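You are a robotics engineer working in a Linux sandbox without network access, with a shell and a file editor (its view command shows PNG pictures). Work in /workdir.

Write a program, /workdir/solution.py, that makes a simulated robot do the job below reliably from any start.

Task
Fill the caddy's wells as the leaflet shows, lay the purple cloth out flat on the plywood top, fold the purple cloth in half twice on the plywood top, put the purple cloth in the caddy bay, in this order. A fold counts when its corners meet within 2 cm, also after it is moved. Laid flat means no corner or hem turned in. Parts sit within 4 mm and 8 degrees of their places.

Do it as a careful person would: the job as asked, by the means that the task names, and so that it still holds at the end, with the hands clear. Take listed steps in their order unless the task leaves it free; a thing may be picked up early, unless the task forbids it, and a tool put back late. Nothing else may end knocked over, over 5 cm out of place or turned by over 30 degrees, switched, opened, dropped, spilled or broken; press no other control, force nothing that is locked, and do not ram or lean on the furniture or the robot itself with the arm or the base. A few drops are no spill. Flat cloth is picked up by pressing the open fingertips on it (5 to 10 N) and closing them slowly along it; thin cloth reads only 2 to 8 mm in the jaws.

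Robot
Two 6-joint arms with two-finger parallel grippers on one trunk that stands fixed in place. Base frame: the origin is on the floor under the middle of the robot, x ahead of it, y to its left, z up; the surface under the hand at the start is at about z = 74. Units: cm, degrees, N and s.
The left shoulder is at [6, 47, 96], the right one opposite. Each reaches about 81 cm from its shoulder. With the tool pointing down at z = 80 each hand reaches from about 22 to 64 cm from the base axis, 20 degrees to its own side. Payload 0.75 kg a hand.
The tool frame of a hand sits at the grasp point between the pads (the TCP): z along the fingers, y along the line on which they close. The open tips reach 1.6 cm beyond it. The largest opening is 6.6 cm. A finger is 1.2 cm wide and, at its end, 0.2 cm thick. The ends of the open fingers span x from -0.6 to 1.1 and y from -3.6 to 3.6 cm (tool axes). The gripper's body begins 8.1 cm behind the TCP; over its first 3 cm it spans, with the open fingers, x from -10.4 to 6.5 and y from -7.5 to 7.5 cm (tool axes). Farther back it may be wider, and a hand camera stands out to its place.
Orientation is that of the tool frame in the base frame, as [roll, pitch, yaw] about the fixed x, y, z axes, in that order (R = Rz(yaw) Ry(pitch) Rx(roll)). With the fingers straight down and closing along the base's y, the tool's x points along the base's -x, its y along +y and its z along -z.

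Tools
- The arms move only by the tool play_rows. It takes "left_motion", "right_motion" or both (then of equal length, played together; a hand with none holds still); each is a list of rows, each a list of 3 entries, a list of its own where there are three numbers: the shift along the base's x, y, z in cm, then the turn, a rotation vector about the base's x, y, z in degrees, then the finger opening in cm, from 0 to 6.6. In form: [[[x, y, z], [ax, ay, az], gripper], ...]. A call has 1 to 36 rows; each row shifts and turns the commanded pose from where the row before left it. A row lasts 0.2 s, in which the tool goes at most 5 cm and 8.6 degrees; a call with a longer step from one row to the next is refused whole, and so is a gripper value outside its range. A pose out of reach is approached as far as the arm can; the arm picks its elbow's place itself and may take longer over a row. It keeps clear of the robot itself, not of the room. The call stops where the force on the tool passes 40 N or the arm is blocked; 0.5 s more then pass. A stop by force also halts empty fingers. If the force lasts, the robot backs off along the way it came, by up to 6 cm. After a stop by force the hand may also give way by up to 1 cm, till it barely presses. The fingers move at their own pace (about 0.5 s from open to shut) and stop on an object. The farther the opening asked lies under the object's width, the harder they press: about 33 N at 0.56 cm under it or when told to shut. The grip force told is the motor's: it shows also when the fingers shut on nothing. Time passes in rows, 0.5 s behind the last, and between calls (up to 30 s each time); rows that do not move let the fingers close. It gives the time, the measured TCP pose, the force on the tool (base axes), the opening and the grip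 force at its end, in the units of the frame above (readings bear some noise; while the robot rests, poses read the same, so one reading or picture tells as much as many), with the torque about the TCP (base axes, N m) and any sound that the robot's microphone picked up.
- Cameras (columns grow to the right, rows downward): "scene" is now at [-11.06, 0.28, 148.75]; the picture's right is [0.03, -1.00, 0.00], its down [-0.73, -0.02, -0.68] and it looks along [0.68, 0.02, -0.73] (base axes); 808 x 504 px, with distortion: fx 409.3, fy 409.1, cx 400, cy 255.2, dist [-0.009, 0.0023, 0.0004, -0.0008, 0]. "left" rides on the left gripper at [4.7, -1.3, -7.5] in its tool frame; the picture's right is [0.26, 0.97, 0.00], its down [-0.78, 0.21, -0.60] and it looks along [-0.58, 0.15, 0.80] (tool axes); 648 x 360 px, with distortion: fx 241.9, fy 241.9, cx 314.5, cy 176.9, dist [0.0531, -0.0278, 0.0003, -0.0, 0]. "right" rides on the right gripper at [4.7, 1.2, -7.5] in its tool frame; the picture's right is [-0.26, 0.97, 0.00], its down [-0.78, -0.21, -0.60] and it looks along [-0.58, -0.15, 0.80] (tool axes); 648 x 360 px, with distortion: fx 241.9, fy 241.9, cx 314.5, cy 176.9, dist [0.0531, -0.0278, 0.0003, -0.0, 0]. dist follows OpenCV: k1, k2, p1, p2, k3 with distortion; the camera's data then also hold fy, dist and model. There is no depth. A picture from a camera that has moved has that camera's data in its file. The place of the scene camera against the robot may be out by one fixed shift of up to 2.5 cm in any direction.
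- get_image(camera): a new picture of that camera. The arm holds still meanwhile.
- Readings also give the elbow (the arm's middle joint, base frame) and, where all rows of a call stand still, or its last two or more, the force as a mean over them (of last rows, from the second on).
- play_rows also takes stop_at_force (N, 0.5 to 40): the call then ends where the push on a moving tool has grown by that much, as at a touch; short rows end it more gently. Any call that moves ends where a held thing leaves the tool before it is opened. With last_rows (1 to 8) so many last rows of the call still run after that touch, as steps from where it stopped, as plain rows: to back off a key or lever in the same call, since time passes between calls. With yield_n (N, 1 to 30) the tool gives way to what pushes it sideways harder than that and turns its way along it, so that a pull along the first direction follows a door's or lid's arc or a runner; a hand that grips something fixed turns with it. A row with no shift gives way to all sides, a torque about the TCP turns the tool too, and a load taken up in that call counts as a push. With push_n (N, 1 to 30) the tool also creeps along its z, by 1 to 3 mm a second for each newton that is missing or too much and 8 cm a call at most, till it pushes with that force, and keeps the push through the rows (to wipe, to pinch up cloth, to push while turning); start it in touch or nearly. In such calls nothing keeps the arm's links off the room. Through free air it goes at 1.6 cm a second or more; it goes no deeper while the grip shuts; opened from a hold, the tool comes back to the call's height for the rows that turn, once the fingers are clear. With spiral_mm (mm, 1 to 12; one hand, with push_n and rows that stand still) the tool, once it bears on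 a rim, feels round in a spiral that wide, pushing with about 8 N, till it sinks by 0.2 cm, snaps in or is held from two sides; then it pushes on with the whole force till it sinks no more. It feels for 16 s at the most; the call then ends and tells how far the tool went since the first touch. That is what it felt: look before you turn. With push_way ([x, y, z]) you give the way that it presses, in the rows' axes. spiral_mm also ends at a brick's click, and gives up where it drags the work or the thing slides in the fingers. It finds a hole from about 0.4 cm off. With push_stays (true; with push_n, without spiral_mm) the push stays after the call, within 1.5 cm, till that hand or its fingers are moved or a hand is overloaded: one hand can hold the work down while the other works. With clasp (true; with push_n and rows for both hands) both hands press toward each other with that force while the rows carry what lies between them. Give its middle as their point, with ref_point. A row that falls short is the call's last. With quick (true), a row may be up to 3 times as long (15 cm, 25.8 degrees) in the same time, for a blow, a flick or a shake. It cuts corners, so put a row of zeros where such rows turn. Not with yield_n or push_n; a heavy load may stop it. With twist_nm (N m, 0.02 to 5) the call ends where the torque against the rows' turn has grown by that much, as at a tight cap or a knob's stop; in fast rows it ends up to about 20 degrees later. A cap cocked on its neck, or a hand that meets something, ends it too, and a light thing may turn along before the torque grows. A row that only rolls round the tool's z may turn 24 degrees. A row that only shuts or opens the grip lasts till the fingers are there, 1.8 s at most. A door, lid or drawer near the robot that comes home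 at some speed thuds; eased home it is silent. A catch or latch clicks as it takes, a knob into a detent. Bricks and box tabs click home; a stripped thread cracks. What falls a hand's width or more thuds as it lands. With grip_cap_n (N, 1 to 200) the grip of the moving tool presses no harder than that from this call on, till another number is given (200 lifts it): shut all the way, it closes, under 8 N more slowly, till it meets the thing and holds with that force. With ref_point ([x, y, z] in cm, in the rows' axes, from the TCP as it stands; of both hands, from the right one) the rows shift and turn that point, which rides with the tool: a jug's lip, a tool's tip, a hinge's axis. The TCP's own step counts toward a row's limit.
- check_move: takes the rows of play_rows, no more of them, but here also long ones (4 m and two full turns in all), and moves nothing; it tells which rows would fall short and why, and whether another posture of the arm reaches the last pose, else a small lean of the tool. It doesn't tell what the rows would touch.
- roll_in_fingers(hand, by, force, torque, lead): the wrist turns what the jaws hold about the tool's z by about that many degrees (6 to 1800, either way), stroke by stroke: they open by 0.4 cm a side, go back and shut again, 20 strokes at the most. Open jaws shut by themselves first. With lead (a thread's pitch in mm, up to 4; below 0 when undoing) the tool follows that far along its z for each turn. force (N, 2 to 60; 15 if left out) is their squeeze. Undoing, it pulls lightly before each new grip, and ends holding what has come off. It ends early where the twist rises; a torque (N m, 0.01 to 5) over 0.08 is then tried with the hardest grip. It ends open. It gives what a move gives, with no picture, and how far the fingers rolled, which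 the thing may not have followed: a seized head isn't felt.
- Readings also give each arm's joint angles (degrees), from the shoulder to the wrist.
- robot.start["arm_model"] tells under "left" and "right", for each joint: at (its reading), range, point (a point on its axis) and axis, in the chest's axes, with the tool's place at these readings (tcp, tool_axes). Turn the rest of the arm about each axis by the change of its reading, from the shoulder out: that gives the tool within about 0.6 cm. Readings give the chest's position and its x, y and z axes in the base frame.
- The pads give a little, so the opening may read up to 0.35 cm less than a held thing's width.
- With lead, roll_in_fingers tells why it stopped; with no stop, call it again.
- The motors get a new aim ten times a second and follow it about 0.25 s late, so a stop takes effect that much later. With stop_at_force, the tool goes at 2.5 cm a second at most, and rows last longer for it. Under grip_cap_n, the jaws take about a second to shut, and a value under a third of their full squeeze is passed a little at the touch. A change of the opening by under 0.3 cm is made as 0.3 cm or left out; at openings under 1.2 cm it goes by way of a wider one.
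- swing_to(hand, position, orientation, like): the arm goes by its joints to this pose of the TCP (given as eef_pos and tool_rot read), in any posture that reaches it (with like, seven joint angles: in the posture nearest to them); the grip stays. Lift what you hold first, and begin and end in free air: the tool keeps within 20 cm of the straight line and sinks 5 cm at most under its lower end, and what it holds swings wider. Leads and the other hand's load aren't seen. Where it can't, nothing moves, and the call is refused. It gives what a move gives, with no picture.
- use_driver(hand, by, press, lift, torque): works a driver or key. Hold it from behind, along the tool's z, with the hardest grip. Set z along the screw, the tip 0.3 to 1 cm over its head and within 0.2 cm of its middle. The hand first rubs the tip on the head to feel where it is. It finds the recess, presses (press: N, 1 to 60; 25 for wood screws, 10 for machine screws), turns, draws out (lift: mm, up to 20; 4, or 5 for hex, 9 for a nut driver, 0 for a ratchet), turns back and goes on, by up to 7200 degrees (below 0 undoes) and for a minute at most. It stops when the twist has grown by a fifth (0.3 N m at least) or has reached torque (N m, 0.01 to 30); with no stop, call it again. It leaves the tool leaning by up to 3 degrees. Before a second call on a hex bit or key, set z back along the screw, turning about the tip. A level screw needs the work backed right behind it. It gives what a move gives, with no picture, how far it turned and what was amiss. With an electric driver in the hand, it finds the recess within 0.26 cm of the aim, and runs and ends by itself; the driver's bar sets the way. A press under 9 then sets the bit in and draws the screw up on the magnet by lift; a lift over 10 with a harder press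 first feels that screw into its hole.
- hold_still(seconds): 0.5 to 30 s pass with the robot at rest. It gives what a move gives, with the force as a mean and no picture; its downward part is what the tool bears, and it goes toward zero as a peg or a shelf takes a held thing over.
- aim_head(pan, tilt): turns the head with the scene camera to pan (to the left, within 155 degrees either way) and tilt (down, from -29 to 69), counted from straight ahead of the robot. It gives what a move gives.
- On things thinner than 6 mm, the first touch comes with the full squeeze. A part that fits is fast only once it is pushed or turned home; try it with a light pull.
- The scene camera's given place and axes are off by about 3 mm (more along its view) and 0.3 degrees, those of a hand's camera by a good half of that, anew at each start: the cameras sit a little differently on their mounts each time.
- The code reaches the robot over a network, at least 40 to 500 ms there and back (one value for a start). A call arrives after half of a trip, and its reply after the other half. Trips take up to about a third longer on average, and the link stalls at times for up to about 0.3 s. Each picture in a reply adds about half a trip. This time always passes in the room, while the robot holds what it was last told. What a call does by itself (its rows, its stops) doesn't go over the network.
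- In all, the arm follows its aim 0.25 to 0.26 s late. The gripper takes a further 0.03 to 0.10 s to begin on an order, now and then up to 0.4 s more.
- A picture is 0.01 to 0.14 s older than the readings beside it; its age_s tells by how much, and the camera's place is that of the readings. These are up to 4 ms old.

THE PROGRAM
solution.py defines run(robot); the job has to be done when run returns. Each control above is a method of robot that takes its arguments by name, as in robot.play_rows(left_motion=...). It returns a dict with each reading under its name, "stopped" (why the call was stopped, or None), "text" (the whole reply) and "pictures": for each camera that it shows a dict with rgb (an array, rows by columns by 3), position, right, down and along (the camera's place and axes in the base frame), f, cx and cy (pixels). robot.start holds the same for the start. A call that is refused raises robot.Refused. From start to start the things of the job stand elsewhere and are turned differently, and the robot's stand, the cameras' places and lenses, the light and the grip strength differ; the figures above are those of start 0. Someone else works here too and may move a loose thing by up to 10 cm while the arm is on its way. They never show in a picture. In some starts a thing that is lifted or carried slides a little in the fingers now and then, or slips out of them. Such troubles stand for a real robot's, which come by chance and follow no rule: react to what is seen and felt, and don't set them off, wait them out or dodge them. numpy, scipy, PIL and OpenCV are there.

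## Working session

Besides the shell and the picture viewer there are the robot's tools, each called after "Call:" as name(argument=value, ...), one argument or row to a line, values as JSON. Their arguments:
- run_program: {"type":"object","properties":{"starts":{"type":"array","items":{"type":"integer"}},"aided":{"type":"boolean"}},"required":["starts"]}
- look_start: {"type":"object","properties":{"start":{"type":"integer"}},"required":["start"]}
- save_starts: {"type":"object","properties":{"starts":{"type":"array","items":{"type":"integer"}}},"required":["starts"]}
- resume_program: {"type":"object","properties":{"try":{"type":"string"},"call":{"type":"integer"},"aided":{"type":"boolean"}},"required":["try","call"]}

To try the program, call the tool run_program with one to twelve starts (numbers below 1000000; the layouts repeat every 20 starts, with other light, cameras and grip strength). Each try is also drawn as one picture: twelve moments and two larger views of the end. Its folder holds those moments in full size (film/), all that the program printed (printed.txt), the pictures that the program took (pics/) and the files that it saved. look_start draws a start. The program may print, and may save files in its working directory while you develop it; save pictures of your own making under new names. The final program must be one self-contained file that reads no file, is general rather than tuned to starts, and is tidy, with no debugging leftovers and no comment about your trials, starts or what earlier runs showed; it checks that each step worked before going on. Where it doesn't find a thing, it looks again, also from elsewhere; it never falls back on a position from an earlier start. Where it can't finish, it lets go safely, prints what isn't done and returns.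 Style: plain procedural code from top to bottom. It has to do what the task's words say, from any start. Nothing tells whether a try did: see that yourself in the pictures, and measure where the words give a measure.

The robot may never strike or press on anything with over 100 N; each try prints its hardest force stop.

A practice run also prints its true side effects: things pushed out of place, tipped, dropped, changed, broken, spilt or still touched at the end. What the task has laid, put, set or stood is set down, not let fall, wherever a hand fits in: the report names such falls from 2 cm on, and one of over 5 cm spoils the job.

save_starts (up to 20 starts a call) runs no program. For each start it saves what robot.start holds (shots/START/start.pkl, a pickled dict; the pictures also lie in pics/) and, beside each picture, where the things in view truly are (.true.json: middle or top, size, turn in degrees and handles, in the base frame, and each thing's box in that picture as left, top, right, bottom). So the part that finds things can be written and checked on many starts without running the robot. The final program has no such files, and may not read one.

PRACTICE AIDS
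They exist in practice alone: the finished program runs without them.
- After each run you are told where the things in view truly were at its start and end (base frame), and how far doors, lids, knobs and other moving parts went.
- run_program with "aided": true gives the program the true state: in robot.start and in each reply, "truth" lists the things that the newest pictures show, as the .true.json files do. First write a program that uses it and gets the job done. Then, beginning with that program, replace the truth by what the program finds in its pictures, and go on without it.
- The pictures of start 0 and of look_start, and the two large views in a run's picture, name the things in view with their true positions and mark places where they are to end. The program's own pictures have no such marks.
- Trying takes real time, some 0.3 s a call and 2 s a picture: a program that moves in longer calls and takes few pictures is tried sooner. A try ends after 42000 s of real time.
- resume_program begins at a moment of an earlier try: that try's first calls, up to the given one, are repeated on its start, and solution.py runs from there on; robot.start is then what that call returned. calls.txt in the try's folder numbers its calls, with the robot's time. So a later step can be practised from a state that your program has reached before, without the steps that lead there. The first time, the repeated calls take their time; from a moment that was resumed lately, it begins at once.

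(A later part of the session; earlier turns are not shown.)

View /workdir/tmp/a.png

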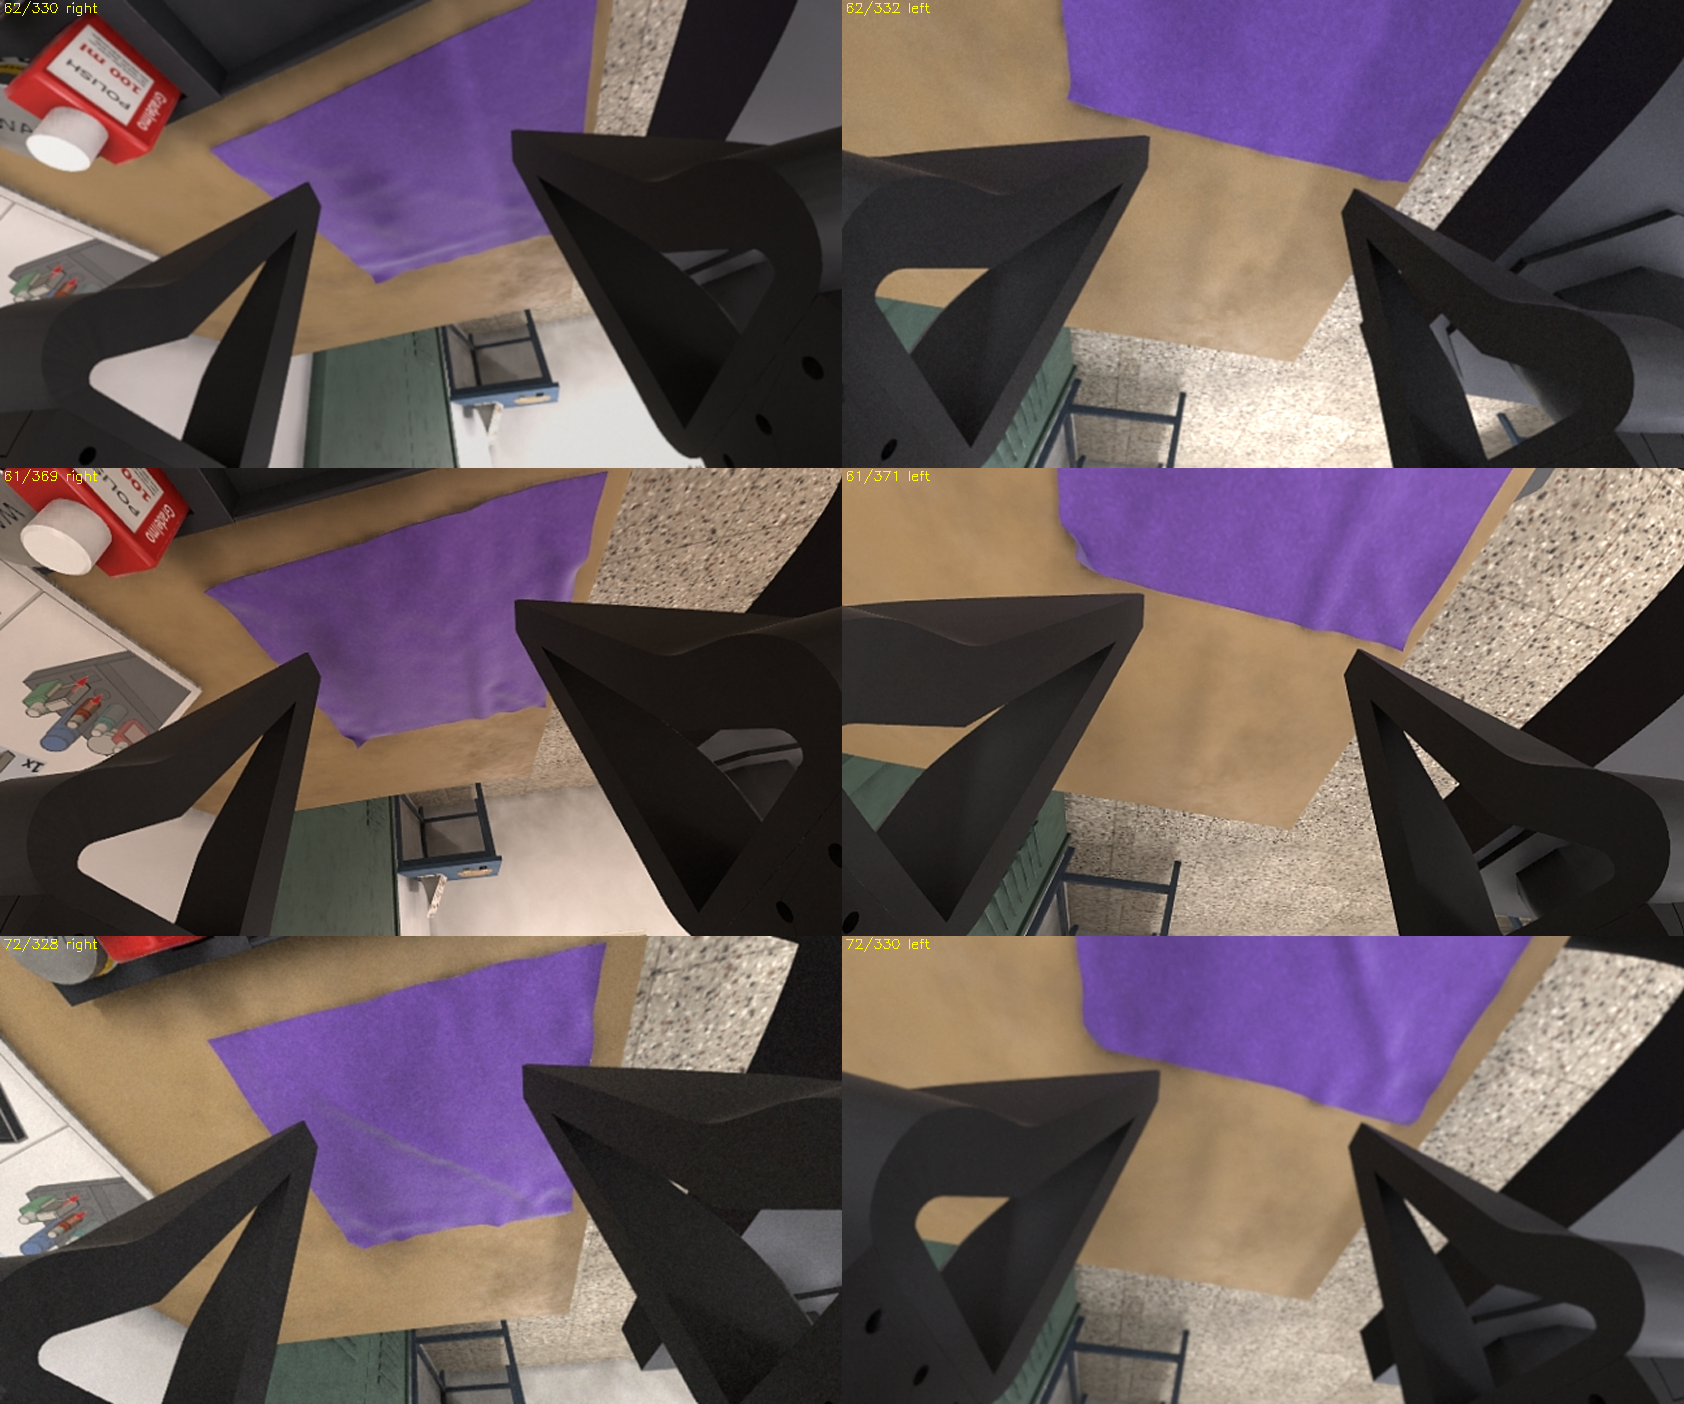

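```bash
cd /workdir && python3 kv.py 8 225 036_start61:0-4 036_start62:0-4 036_start64:0-4 036_start66:0-4 036_start72:0-4 031_start41:0-4 031_start42:0-4 031_start43:0-4 031_start45:0-4 031_start47:0-4 031_start54:0-4 031_start56:0-4 && echo ok
```

```text
ok
```

View /workdir/tmp/a.png

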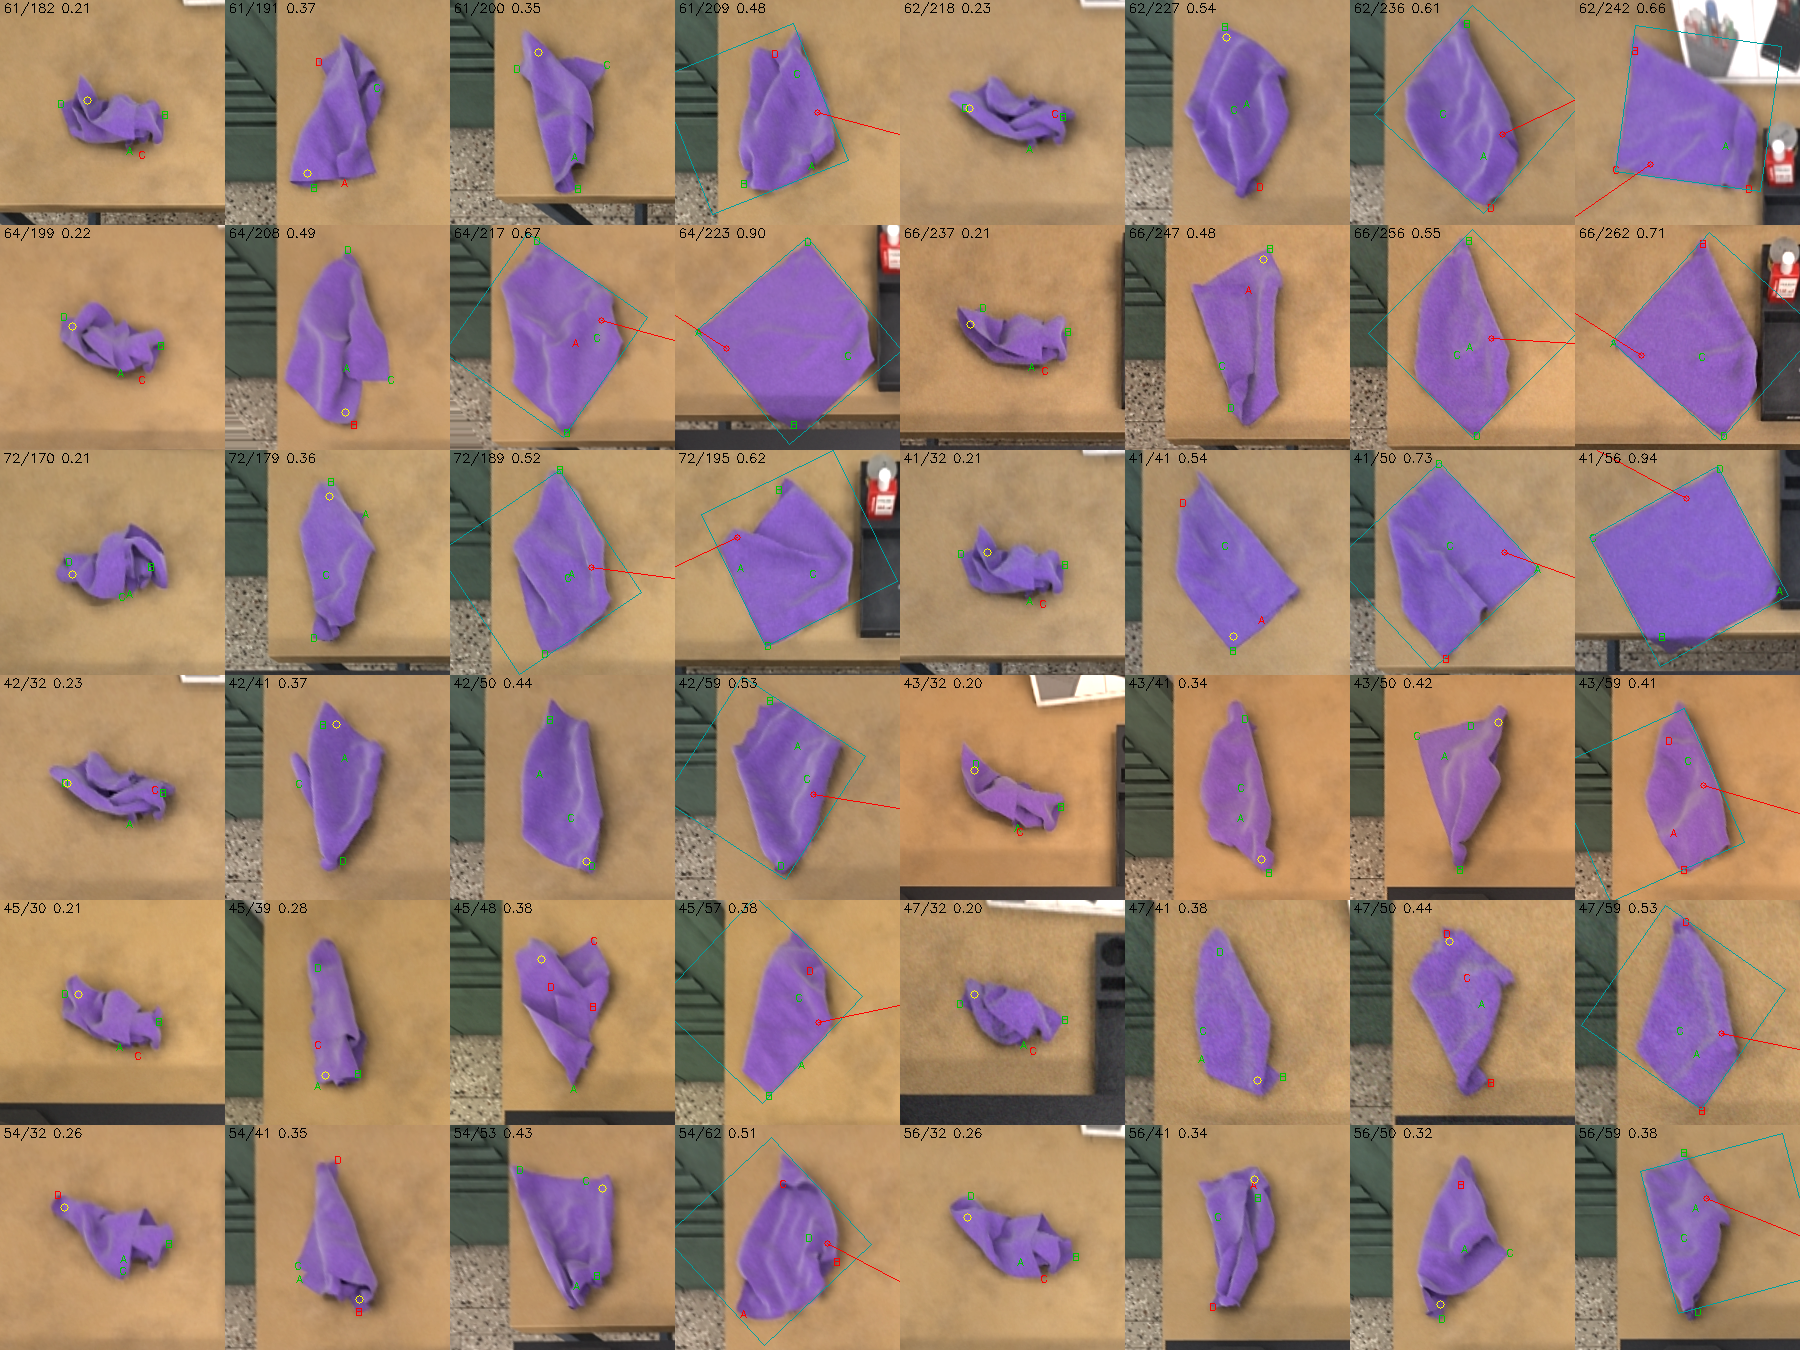

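```bash
cd /workdir && awk '{n=substr($1,2)+0} n>=330 && n<=344' runs/036_start72/log.txt | cut -c1-260; echo; awk '{n=substr($1,2)+0} n>=251 && n<=264' runs/036_start64/log.txt | cut -c1-260; echo; grep -h STOPPED runs/036_*/log.txt runs/031_*/log.txt | cut -c1-170 | head -50
```

```text
[330 733 2617] hem left -15.4 14.02 [14.49, 14.55] width 29.42
[330 733 2617] SPOT right [44.34, 1.04] to corners [31.9, 30.63, 14.37, 15.22]
[330 733 2617] SPOT left [43.02, 27.71] to corners [14.34, 13.97, 32.18, 30.76]
[332 737 2627] touch [[0.02, 0.09, 0.72], [0.14, -0.43, 0.23]]
[333 739 2637] touch [[-0.07, -0.07, 0.71], [0.02, 0.1, 0.45]]
[334 742 2670] STOPPED ['left', 'right'] stopped in row 10 (left hand): the held thing left the tool; the commanded pose is now the [(array([43.2, 28. , 75.9]), array([ 2. , -1.1,  3. ])), (array([44.5,  2.2, 76. ]), array([15. , 18.8,  0. ]))]
[334 742 2670] gathered [([43.24, 27.33, 74.37], 0.88, [2.0, -1.1, 3.0]), ([44.48, 1.81, 74.32], 0.83, [15.0, 18.8, 0.0])]
[334 742 2670] FLAPS gathered 1 left tip [43.2, 27.3, 74.4] hold 0.88 A[-12.8, 2.4, 0.0] B[12.8, 1.2, 0.0] top 75.7
[334 742 2670] FLAPS gathered 1 right tip [44.5, 1.8, 74.3] hold 0.83 C[12.3, -2.8, 0.0] D[-13.7, -1.7, 0.2] top 75.7
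[335 744 2685] lifted [[0.1, -0.0, 0.3], [0.2, 0.2, 0.5]]
[335 744 2685] FLAPS tent 1 left tip [43.2, 27.5, 75.8] hold 0.27 A[-12.7, 1.9, 0.0] B[12.9, 0.6, 0.0] top 77.3
[335 744 2685] FLAPS tent 1 right tip [44.6, 1.6, 76.1] hold 0.24 C[11.0, -2.9, 0.0] D[-13.2, -1.6, 0.2] top 77.3
[336 747 2720] carried [([51.4, 28.4, 89.2], 0.27), ([51.1, 2.2, 88.5], 0.24)]
[336 747 2720] FLAPS hang 1 left tip [51.4, 28.4, 89.2] hold 0.27 A[0.3, 1.4, 1.3] B[0.8, 0.6, 2.1] top 90.3
[336 747 2720] FLAPS hang 1 right tip [51.1, 2.2, 88.5] hold 0.24 C[-1.5, -2.0, 2.2] D[-2.4, -0.8, 1.8] top 90.3
[337 751 2769] carried [([28.8, 28.6, 75.1], 0.29), ([28.6, 2.4, 75.1], 0.24)]
[337 751 2769] FLAPS laid 1 left tip [28.8, 28.6, 75.1] hold 0.29 A[13.4, 1.0, 0.0] B[13.4, -0.1, 0.2] top 76.2
[337 751 2769] FLAPS laid 1 right tip [28.6, 2.4, 75.1] hold 0.24 C[10.9, -3.0, 0.0] D[10.6, 0.8, 0.0] top 76.2
[342 769 2859] GAPS fold1 [1.1, 3.7, 26.6, 29.1, 30.2, 25.5] [[42.2, 29.6, 74.1], [42.2, 28.5, 74.3], [39.7, -0.5, 74.1], [39.2, 3.2, 74.1]] top 75.6
[344 774 2876] box (array([34.39538105, 14.68851707]), np.float64(-2.8405662372188822), array([15.07093884, 30.39598533])) 0.54
[344 774 2876] STRIP (array([34.39538105, 14.68851707]), np.float64(-2.8405662372188822), array([15.07093884, 30.39598533]))
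[344 774 2876] measures [15.27, 30.31]

[251 445 1432] hem left -14.8 14.92 [14.9, 14.76] width 29.72
[251 445 1432] SPOT right [41.31, 13.46] to corners [31.28, 31.33, 14.93, 14.55]
[251 445 1432] SPOT left [41.15, 40.07] to corners [14.61, 14.76, 32.17, 31.39]
[253 449 1446] touch [[0.02, 0.09, 0.57], [0.11, -0.26, 0.55]]
[254 454 1531] gathered [([41.44, 40.15, 74.27], 0.2, [-2.5, 1.1, 10.6]), ([41.8, 14.16, 74.5], 0.23, [-8.3, -11.7, 14.9])]
[254 454 1531] FLAPS gathered 1 left tip [41.4, 40.2, 74.3] hold 0.2 A[13.0, 1.5, 0.0] B[-13.1, 1.5, 0.0] top 75.6
[254 454 1531] FLAPS gathered 1 right tip [41.8, 14.2, 74.5] hold 0.23 C[-12.9, -2.4, 0.0] D[13.0, -1.9, 0.1] top 75.6
[255 455 1546] lifted [[0.1, 0.1, -0.4], [0.1, -0.0, -1.3]]
[256 457 1557] lifted [[-0.1, 0.1, -0.0], [-0.1, -0.4, -1.1]]
[257 458 1568] lifted [[0.0, 0.0, 0.0], [0.2, 0.2, 0.5]]
[257 458 1568] FLAPS tent 1 left tip [41.3, 40.1, 75.5] hold 0.2 A[13.1, 1.3, 0.0] B[-13.2, 1.4, 0.0] top 77.3
[257 458 1568] FLAPS tent 1 right tip [41.8, 14.0, 76.3] hold 0.23 C[-12.9, -2.4, 0.0] D[12.7, -2.1, 0.1] top 77.3
[258 462 1587] carried [([51.8, 41.1, 89.1], 0.2), ([51.3, 14.6, 88.5], 0.23)]
[258 462 1587] FLAPS hang 1 left tip [51.8, 41.1, 89.1] hold 0.2 A[-1.3, 1.0, 1.5] B[-1.3, 1.4, 1.6] top 90.4
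[258 462 1587] FLAPS hang 1 right tip [51.3, 14.6, 88.5] hold 0.23 C[0.2, 0.2, 0.5] D[1.0, -0.9, 1.2] top 90.4
[259 465 1609] carried [([29.2, 41.2, 75.0], 0.2), ([28.9, 14.7, 75.2], 0.23)]
[259 465 1609] FLAPS laid 1 left tip [29.2, 41.2, 75.0] hold 0.2 A[13.5, 1.1, 0.0] B[12.7, 1.2, 0.0] top 76.1
[259 465 1609] FLAPS laid 1 right tip [28.9, 14.7, 75.2] hold 0.23 C[12.9, -2.1, 0.2] D[13.3, -2.0, 0.2] top 76.1
[264 479 1644] GAPS fold1 [0.7, 0.6, 29.5, 29.8, 29.7, 29.6] [[42.7, 42.3, 74.1], [42.0, 42.4, 74.1], [41.8, 12.6, 74.4], [42.3, 12.8, 74.2]] top 75.7

[341 711 2385] STOPPED ['left', 'right'] out of reach [(array([52.5, 43.5, 92.2]), array([-14.4,  -1.2,  -2.7])), (array([50.3, 15.1, 92.5]), array([2. , 1.6, 3.1]))]
[130 211 547] STOPPED ['right'] stopped in row 6 (right hand): the held thing left the tool; the commanded pose is now the [(array([ 35.6, -38.1,  90.6]), array([3.8, 1.4
[241 393 1051] STOPPED ['left'] stopped in row 8 (left hand): the held thing left the tool; the commanded pose is now the  [(array([47.8, 20.9, 75.9]), array([-3.2,  2.1,
[350 705 2448] STOPPED ['left'] stopped in row 14 (left hand): the force on the tool passed its limit at 44 N (the reading [(array([70.6, 45.3, 75.8]), array([ 4.9, -0.6,
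[368 747 2599] STOPPED ['left'] stopped in row 14 (left hand): the force on the tool passed its limit at 47 N (the reading [(array([57. ,  9. , 75.8]), array([ 17.2, -12.
[183 326 927] STOPPED ['left'] stopped in row 7 (left hand): the held thing left the tool; the commanded pose is now the  [(array([59.3, 46.9, 75.7]), array([5.2, 0. , 1.
[334 742 2670] STOPPED ['left', 'right'] stopped in row 10 (left hand): the held thing left the tool; the commanded pose is now the [(array([43.2, 28. , 75.9]), array([ 2
[76 171 828] STOPPED ['left', 'right'] stopped in row 15 (left hand): the held thing left the tool; the commanded pose is now the [(array([49.7, 33. , 75.7]), array([-1.5
[150 336 1648] STOPPED ['left', 'right'] out of reach [(array([48.7, 34.1, 75.9]), array([ 3.9, -0.7, 11.8])), (array([49.8,  7.3, 76.3]), array([ -9.3, -10.6,  10.9]))]
[200 443 2069] STOPPED ['left', 'right'] out of reach [(array([47.8, 34.3, 75.7]), array([-0.2, -0.9, 15.3])), (array([48.2,  8.6, 76.3]), array([ 8.7,  9.4, 14.6]))]
[207 455 2217] STOPPED ['left', 'right'] out of reach [(array([47.9, 34.5, 75.7]), array([-2.3,  0.4, 13.1])), (array([48.3,  8.4, 76.3]), array([6.4, 5.5, 8.1]))]
[293 656 3442] STOPPED ['left', 'right'] out of reach [(array([48.2, 32.9, 75.7]), array([-4.5,  1.9, 15.7])), (array([48.4,  6.9, 76.3]), array([-1.4, -1.8, 11. ]))]
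[177 377 1864] STOPPED ['left', 'right'] stopped in row 12 (left hand): the held thing left the tool; the commanded pose is now the [(array([35. , 38.7, 76.2]), array([-1
[36 63 198] STOPPED ['left'] stopped in row 7 (left hand): the held thing left the tool; the commanded pose is now the  [(array([53.5, 33.6, 75.7]), array([-7.5,  2.3, -0
[45 90 458] STOPPED ['left'] stopped in row 8 (left hand): the held thing left the tool; the commanded pose is now the  [(array([58.7, 49.5, 75.9]), array([5.5, 0.3, 2.4]
[146 329 1519] STOPPED ['left', 'right'] out of reach [(array([40.7, 38.5, 75.8]), array([-2.7,  0.4, 20.9])), (array([41.4, 12.2, 76.3]), array([ 5.2,  7.3, 15.8]))]
[82 203 1170] STOPPED ['left'] stopped in row 24 (left hand): the force on the tool passed its limit at 40 N (the reading [(array([ 66.9,  54.7, 106.6]), array([-13.3,  -
[97 244 1548] STOPPED ['left'] stopped in row 7 (left hand): the held thing left the tool; the commanded pose is now the  [(array([62.7, 52. , 75.2]), array([ 4.1, -0.2, 
[144 361 2095] STOPPED ['left', 'right'] stopped in row 5 (left hand): the force on the tool passed its limit at 40 N (the readings [(array([39. , 38.6, 75.6]), array([ 0
[246 565 2877] STOPPED ['left', 'right'] out of reach [(array([41.9, 37.6, 75.9]), array([ 0.1, -0.6, 12.2])), (array([40. , 12.1, 76.4]), array([2.6, 2.6, 8.9]))]
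[255 578 2932] STOPPED ['left', 'right'] out of reach [(array([40.8, 38.6, 75.8]), array([-5.8,  1.9, 27. ])), (array([40. , 11.8, 76.4]), array([-0.7, -2.7, 10.7]))]
```

```bash
cd /workdir && python3 kv.py 8 225 036_start61:3-19 036_start72:3-19 036_start66:3-19 && echo ok
```

```text
ok
```

View /workdir/tmp/a.png

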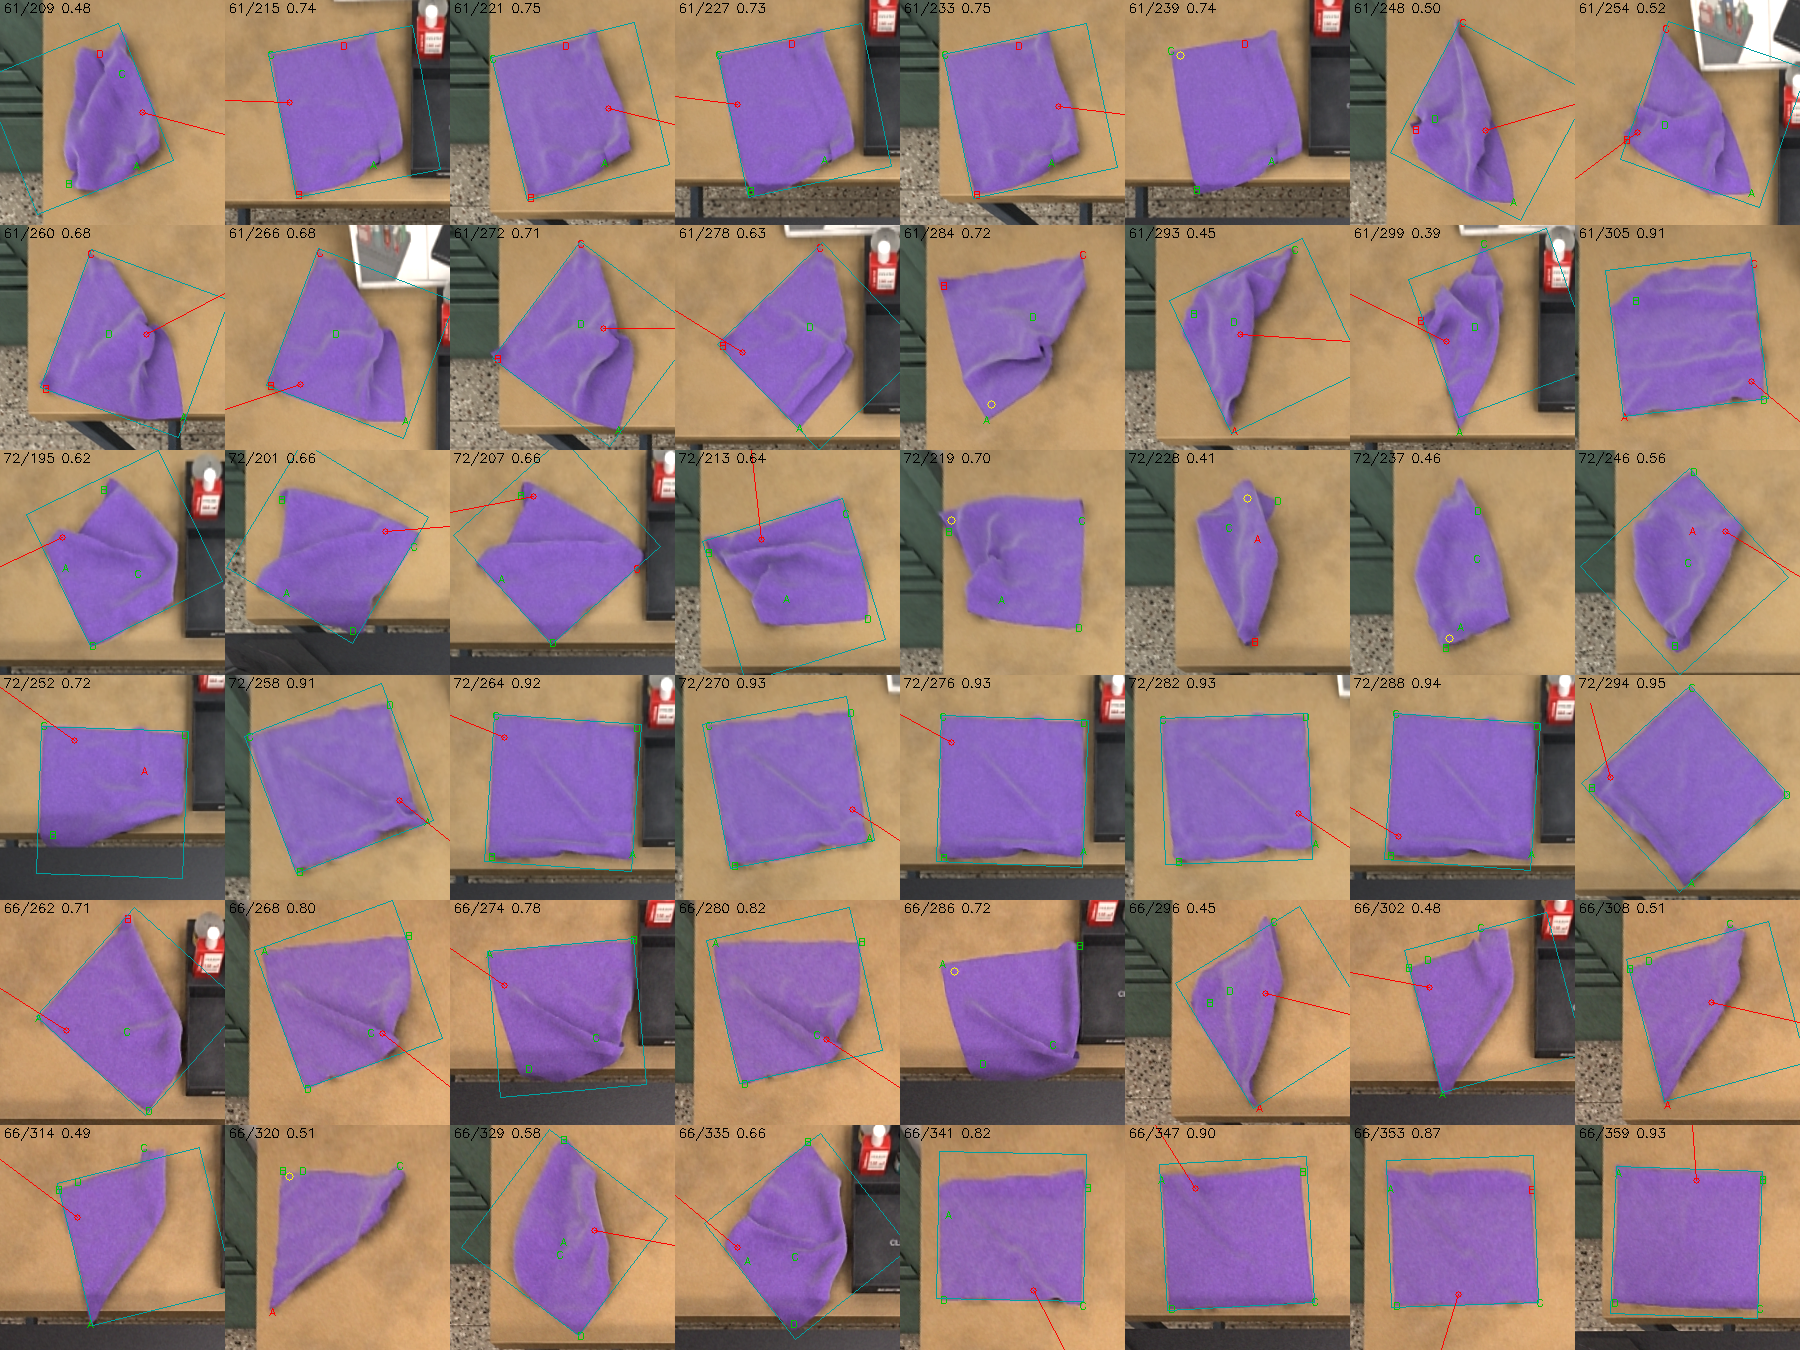

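```bash
cd /workdir && for d in 036_start62 036_start61 036_start72 036_start64 036_start66; do echo "== $d"; grep -E "SPOT|touch |gathered 1|tent 1|hang 1|laid 1" runs/$d/log.txt | cut -c1-150; done; ls -d runs/03[234]*; for d in runs/034*/; do grep -E "SPOT|touch |gathered 1|tent 1|hang 1|laid 1" $d/log.txt | cut -c1-150; done
```

```text
== 036_start62
[332 685 2186] SPOT right [35.6, 15.38] to corners [31.18, 15.29, 14.69, 30.57]
[332 685 2186] SPOT left [34.79, 42.09] to corners [14.89, 32.4, 32.38, 14.52]
[334 690 2196] touch [[-0.14, 0.01, 0.51], [0.21, -0.08, 0.62]]
[335 691 2206] touch [[-0.12, 0.07, 0.65], [0.14, -0.01, 0.63]]
[336 693 2213] touch [[-0.07, -0.1, 0.57], [-0.07, -0.09, 0.67]]
[337 702 2298] FLAPS gathered 1 left tip [35.0, 42.0, 74.2] hold 0.63 A[-13.0, 1.0, 0.0] D[12.8, 0.7, 1.2] top 76.3
[337 702 2298] FLAPS gathered 1 right tip [35.8, 16.3, 74.8] hold 0.19 B[-13.0, -2.8, 0.0] C[12.8, -2.7, 0.1] top 76.3
[340 706 2350] FLAPS tent 1 left tip [34.9, 42.1, 75.6] hold 0.2 A[-12.8, 0.7, 0.0] D[12.9, 0.6, 1.2] top 76.9
[340 706 2350] FLAPS tent 1 right tip [35.6, 15.7, 75.5] hold 0.19 B[-13.0, -2.3, 0.0] C[13.0, -2.2, 0.1] top 76.9
[342 712 2399] FLAPS hang 1 left tip [52.0, 43.1, 88.5] hold 0.2 A[-0.7, 0.5, 1.1] D[0.7, -0.3, 1.1] top 89.8
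[342 712 2399] FLAPS hang 1 right tip [51.0, 16.4, 88.7] hold 0.19 B[1.7, -1.0, 1.3] C[2.3, -1.6, 1.6] top 89.8
[343 716 2436] FLAPS laid 1 left tip [29.6, 43.6, 75.2] hold 0.2 A[12.4, 0.6, 0.0] D[13.2, 0.0, 1.4] top 76.5
[343 716 2436] FLAPS laid 1 right tip [29.1, 16.7, 75.3] hold 0.19 B[13.0, -2.1, 0.5] C[13.1, -2.2, 0.7] top 76.5
== 036_start61
[371 783 2831] SPOT right [47.83, 6.26] to corners [31.06, 29.13, 14.47, 15.23]
[371 783 2831] SPOT left [47.25, 32.75] to corners [14.81, 12.5, 31.51, 32.07]
[373 787 2843] touch [[0.09, 0.35, 0.53], [0.1, -0.1, 0.38]]
[374 791 2902] FLAPS gathered 1 left tip [47.4, 33.0, 74.2] hold 0.2 A[-13.3, 1.4, 0.3] B[11.0, -0.6, 2.2] top 76.3
[374 791 2902] FLAPS gathered 1 right tip [48.2, 7.0, 74.6] hold 0.25 C[11.9, -2.8, 0.4] D[-13.1, -2.4, 0.0] top 76.3
[377 795 2956] FLAPS tent 1 left tip [47.4, 32.8, 75.5] hold 0.2 A[-13.1, 1.4, 0.4] B[11.1, -1.1, 2.2] top 77.0
[377 795 2956] FLAPS tent 1 right tip [47.9, 6.5, 75.6] hold 0.25 C[11.9, -2.9, 0.4] D[-13.1, -1.8, 0.0] top 77.0
[378 799 2994] FLAPS hang 1 left tip [55.6, 34.2, 88.8] hold 0.2 A[-2.3, 1.2, 1.4] B[1.0, -0.1, 2.3] top 90.2
[378 799 2994] FLAPS hang 1 right tip [55.6, 7.7, 89.0] hold 0.25 C[-1.5, -2.2, 1.9] D[-3.2, -1.0, 1.7] top 90.2
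[379 803 3047] FLAPS laid 1 left tip [33.0, 34.0, 75.0] hold 0.2 A[12.6, 1.2, 0.0] B[11.5, -0.9, 2.4] top 76.5
[379 803 3047] FLAPS laid 1 right tip [33.2, 7.5, 75.3] hold 0.25 C[12.4, -2.4, 0.4] D[12.6, -1.9, 0.0] top 76.5
[393 841 3310] overhang 1.69 -1.52 seen 1.83
== 036_start72
[330 733 2617] SPOT right [44.34, 1.04] to corners [31.9, 30.63, 14.37, 15.22]
[330 733 2617] SPOT left [43.02, 27.71] to corners [14.34, 13.97, 32.18, 30.76]
[332 737 2627] touch [[0.02, 0.09, 0.72], [0.14, -0.43, 0.23]]
[333 739 2637] touch [[-0.07, -0.07, 0.71], [0.02, 0.1, 0.45]]
[334 742 2670] FLAPS gathered 1 left tip [43.2, 27.3, 74.4] hold 0.88 A[-12.8, 2.4, 0.0] B[12.8, 1.2, 0.0] top 75.7
[334 742 2670] FLAPS gathered 1 right tip [44.5, 1.8, 74.3] hold 0.83 C[12.3, -2.8, 0.0] D[-13.7, -1.7, 0.2] top 75.7
[335 744 2685] FLAPS tent 1 left tip [43.2, 27.5, 75.8] hold 0.27 A[-12.7, 1.9, 0.0] B[12.9, 0.6, 0.0] top 77.3
[335 744 2685] FLAPS tent 1 right tip [44.6, 1.6, 76.1] hold 0.24 C[11.0, -2.9, 0.0] D[-13.2, -1.6, 0.2] top 77.3
[336 747 2720] FLAPS hang 1 left tip [51.4, 28.4, 89.2] hold 0.27 A[0.3, 1.4, 1.3] B[0.8, 0.6, 2.1] top 90.3
[336 747 2720] FLAPS hang 1 right tip [51.1, 2.2, 88.5] hold 0.24 C[-1.5, -2.0, 2.2] D[-2.4, -0.8, 1.8] top 90.3
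[337 751 2769] FLAPS laid 1 left tip [28.8, 28.6, 75.1] hold 0.29 A[13.4, 1.0, 0.0] B[13.4, -0.1, 0.2] top 76.2
[337 751 2769] FLAPS laid 1 right tip [28.6, 2.4, 75.1] hold 0.24 C[10.9, -3.0, 0.0] D[10.6, 0.8, 0.0] top 76.2
[351 792 3033] overhang 1.81 -1.24 seen 2.03
== 036_start64
[251 445 1432] SPOT right [41.31, 13.46] to corners [31.28, 31.33, 14.93, 14.55]
[251 445 1432] SPOT left [41.15, 40.07] to corners [14.61, 14.76, 32.17, 31.39]
[253 449 1446] touch [[0.02, 0.09, 0.57], [0.11, -0.26, 0.55]]
[254 454 1531] FLAPS gathered 1 left tip [41.4, 40.2, 74.3] hold 0.2 A[13.0, 1.5, 0.0] B[-13.1, 1.5, 0.0] top 75.6
[254 454 1531] FLAPS gathered 1 right tip [41.8, 14.2, 74.5] hold 0.23 C[-12.9, -2.4, 0.0] D[13.0, -1.9, 0.1] top 75.6
[257 458 1568] FLAPS tent 1 left tip [41.3, 40.1, 75.5] hold 0.2 A[13.1, 1.3, 0.0] B[-13.2, 1.4, 0.0] top 77.3
[257 458 1568] FLAPS tent 1 right tip [41.8, 14.0, 76.3] hold 0.23 C[-12.9, -2.4, 0.0] D[12.7, -2.1, 0.1] top 77.3
[258 462 1587] FLAPS hang 1 left tip [51.8, 41.1, 89.1] hold 0.2 A[-1.3, 1.0, 1.5] B[-1.3, 1.4, 1.6] top 90.4
[258 462 1587] FLAPS hang 1 right tip [51.3, 14.6, 88.5] hold 0.23 C[0.2, 0.2, 0.5] D[1.0, -0.9, 1.2] top 90.4
[259 465 1609] FLAPS laid 1 left tip [29.2, 41.2, 75.0] hold 0.2 A[13.5, 1.1, 0.0] B[12.7, 1.2, 0.0] top 76.1
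[259 465 1609] FLAPS laid 1 right tip [28.9, 14.7, 75.2] hold 0.23 C[12.9, -2.1, 0.2] D[13.3, -2.0, 0.2] top 76.1
[273 499 1724] overhang 1.89 -1.44 seen 1.75
== 036_start66
[419 871 3203] SPOT right [44.04, -2.19] to corners [32.27, 31.37, 14.35, 15.07]
[419 871 3203] SPOT left [43.58, 24.84] to corners [15.12, 14.47, 32.12, 31.7]
[421 875 3221] touch [[-0.02, -0.04, 0.41], [0.22, 0.14, 0.77]]
[422 877 3245] touch [[0.12, -0.04, 0.5], [0.13, 0.14, 0.75]]
[423 879 3266] touch [[-0.07, 0.13, 0.27], [-0.03, -0.08, 0.74]]
[424 887 3395] FLAPS gathered 1 left tip [43.8, 24.9, 74.2] hold 0.64 A[-13.3, 1.3, 0.3] B[12.8, 1.0, 0.0] top 75.7
[424 887 3395] FLAPS gathered 1 right tip [44.1, -2.0, 74.7] hold 0.78 C[12.8, -1.8, 0.0] D[-13.1, -1.3, 0.0] top 75.7
[426 890 3435] FLAPS tent 1 left tip [43.7, 25.0, 75.6] hold 0.23 A[-13.2, 1.2, 0.3] B[13.1, 0.9, 0.0] top 76.8
[426 890 3435] FLAPS tent 1 right tip [44.0, -2.3, 75.1] hold 0.23 C[13.0, -1.7, 0.0] D[-13.2, -1.1, 0.0] top 76.8
[427 893 3471] FLAPS hang 1 left tip [50.9, 26.1, 89.0] hold 0.23 A[-0.2, 0.9, 1.3] B[-0.9, -0.3, 1.5] top 90.2
[427 893 3471] FLAPS hang 1 right tip [51.1, -1.1, 88.6] hold 0.23 C[-1.4, -1.3, 1.0] D[-1.6, -0.8, 1.1] top 90.2
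[428 897 3513] FLAPS laid 1 left tip [28.6, 26.0, 75.0] hold 0.23 A[12.7, 1.3, 0.0] B[13.2, 1.0, 0.0] top 76.2
[428 897 3513] FLAPS laid 1 right tip [28.8, -1.3, 74.9] hold 0.23 C[13.4, -1.5, 0.1] D[13.1, -1.1, 0.0] top 76.2
[483 1013 4168] overhang 1.88 -0.67 seen 1.73
runs/032_start49
runs/033_start49
runs/034_start49
[5 182 39] SPOT right [39.65, 11.33] to corners [31.57, 31.3, 15.02, 14.25]
[5 182 39] SPOT left [39.48, 38.27] to corners [14.59, 14.77, 32.22, 31.85]
[7 186 56] touch [[-0.01, 0.18, 0.6], [0.33, 0.11, 0.58]]
[8 187 70] touch [[-0.05, -0.06, 0.48], [0.12, -0.0, 0.64]]
[9 191 120] FLAPS gathered 1 left tip [39.8, 38.1, 74.4] hold 0.22 A[13.1, 1.7, 0.0] B[-12.9, 1.1, 0.0] top 75.5
[9 191 120] FLAPS gathered 1 right tip [40.2, 12.2, 74.5] hold 0.22 C[-13.0, -2.5, 0.4] D[12.5, -2.2, 0.3] top 75.5
[11 194 161] FLAPS tent 1 left tip [39.6, 38.3, 77.2] hold 0.22 A[12.5, 1.3, 0.0] B[-12.6, 0.6, 0.0] top 78.5
[11 194 161] FLAPS tent 1 right tip [39.9, 11.6, 77.4] hold 0.21 C[-12.1, -2.0, 0.4] D[12.6, -1.7, 0.3] top 78.5
[12 197 203] FLAPS hang 1 left tip [51.8, 39.1, 88.8] hold 0.22 A[-1.8, 0.8, 1.1] B[-2.2, 0.5, 1.3] top 90.3
[12 197 203] FLAPS hang 1 right tip [51.6, 12.8, 89.2] hold 0.21 C[-1.2, -2.2, 1.8] D[1.9, -1.8, 2.4] top 90.3
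[17 202 278] FLAPS laid 1 left tip [29.2, 39.2, 75.0] hold 0.22 A[13.4, 1.4, 0.1] B[12.3, 1.0, 0.0] top 76.6
[17 202 278] FLAPS laid 1 right tip [29.0, 13.0, 75.6] hold 0.21 C[12.8, -2.3, 0.0] D[13.0, -2.0, 1.1] top 76.6
[31 235 475] overhang 1.83 -0.75 seen 1.82
```

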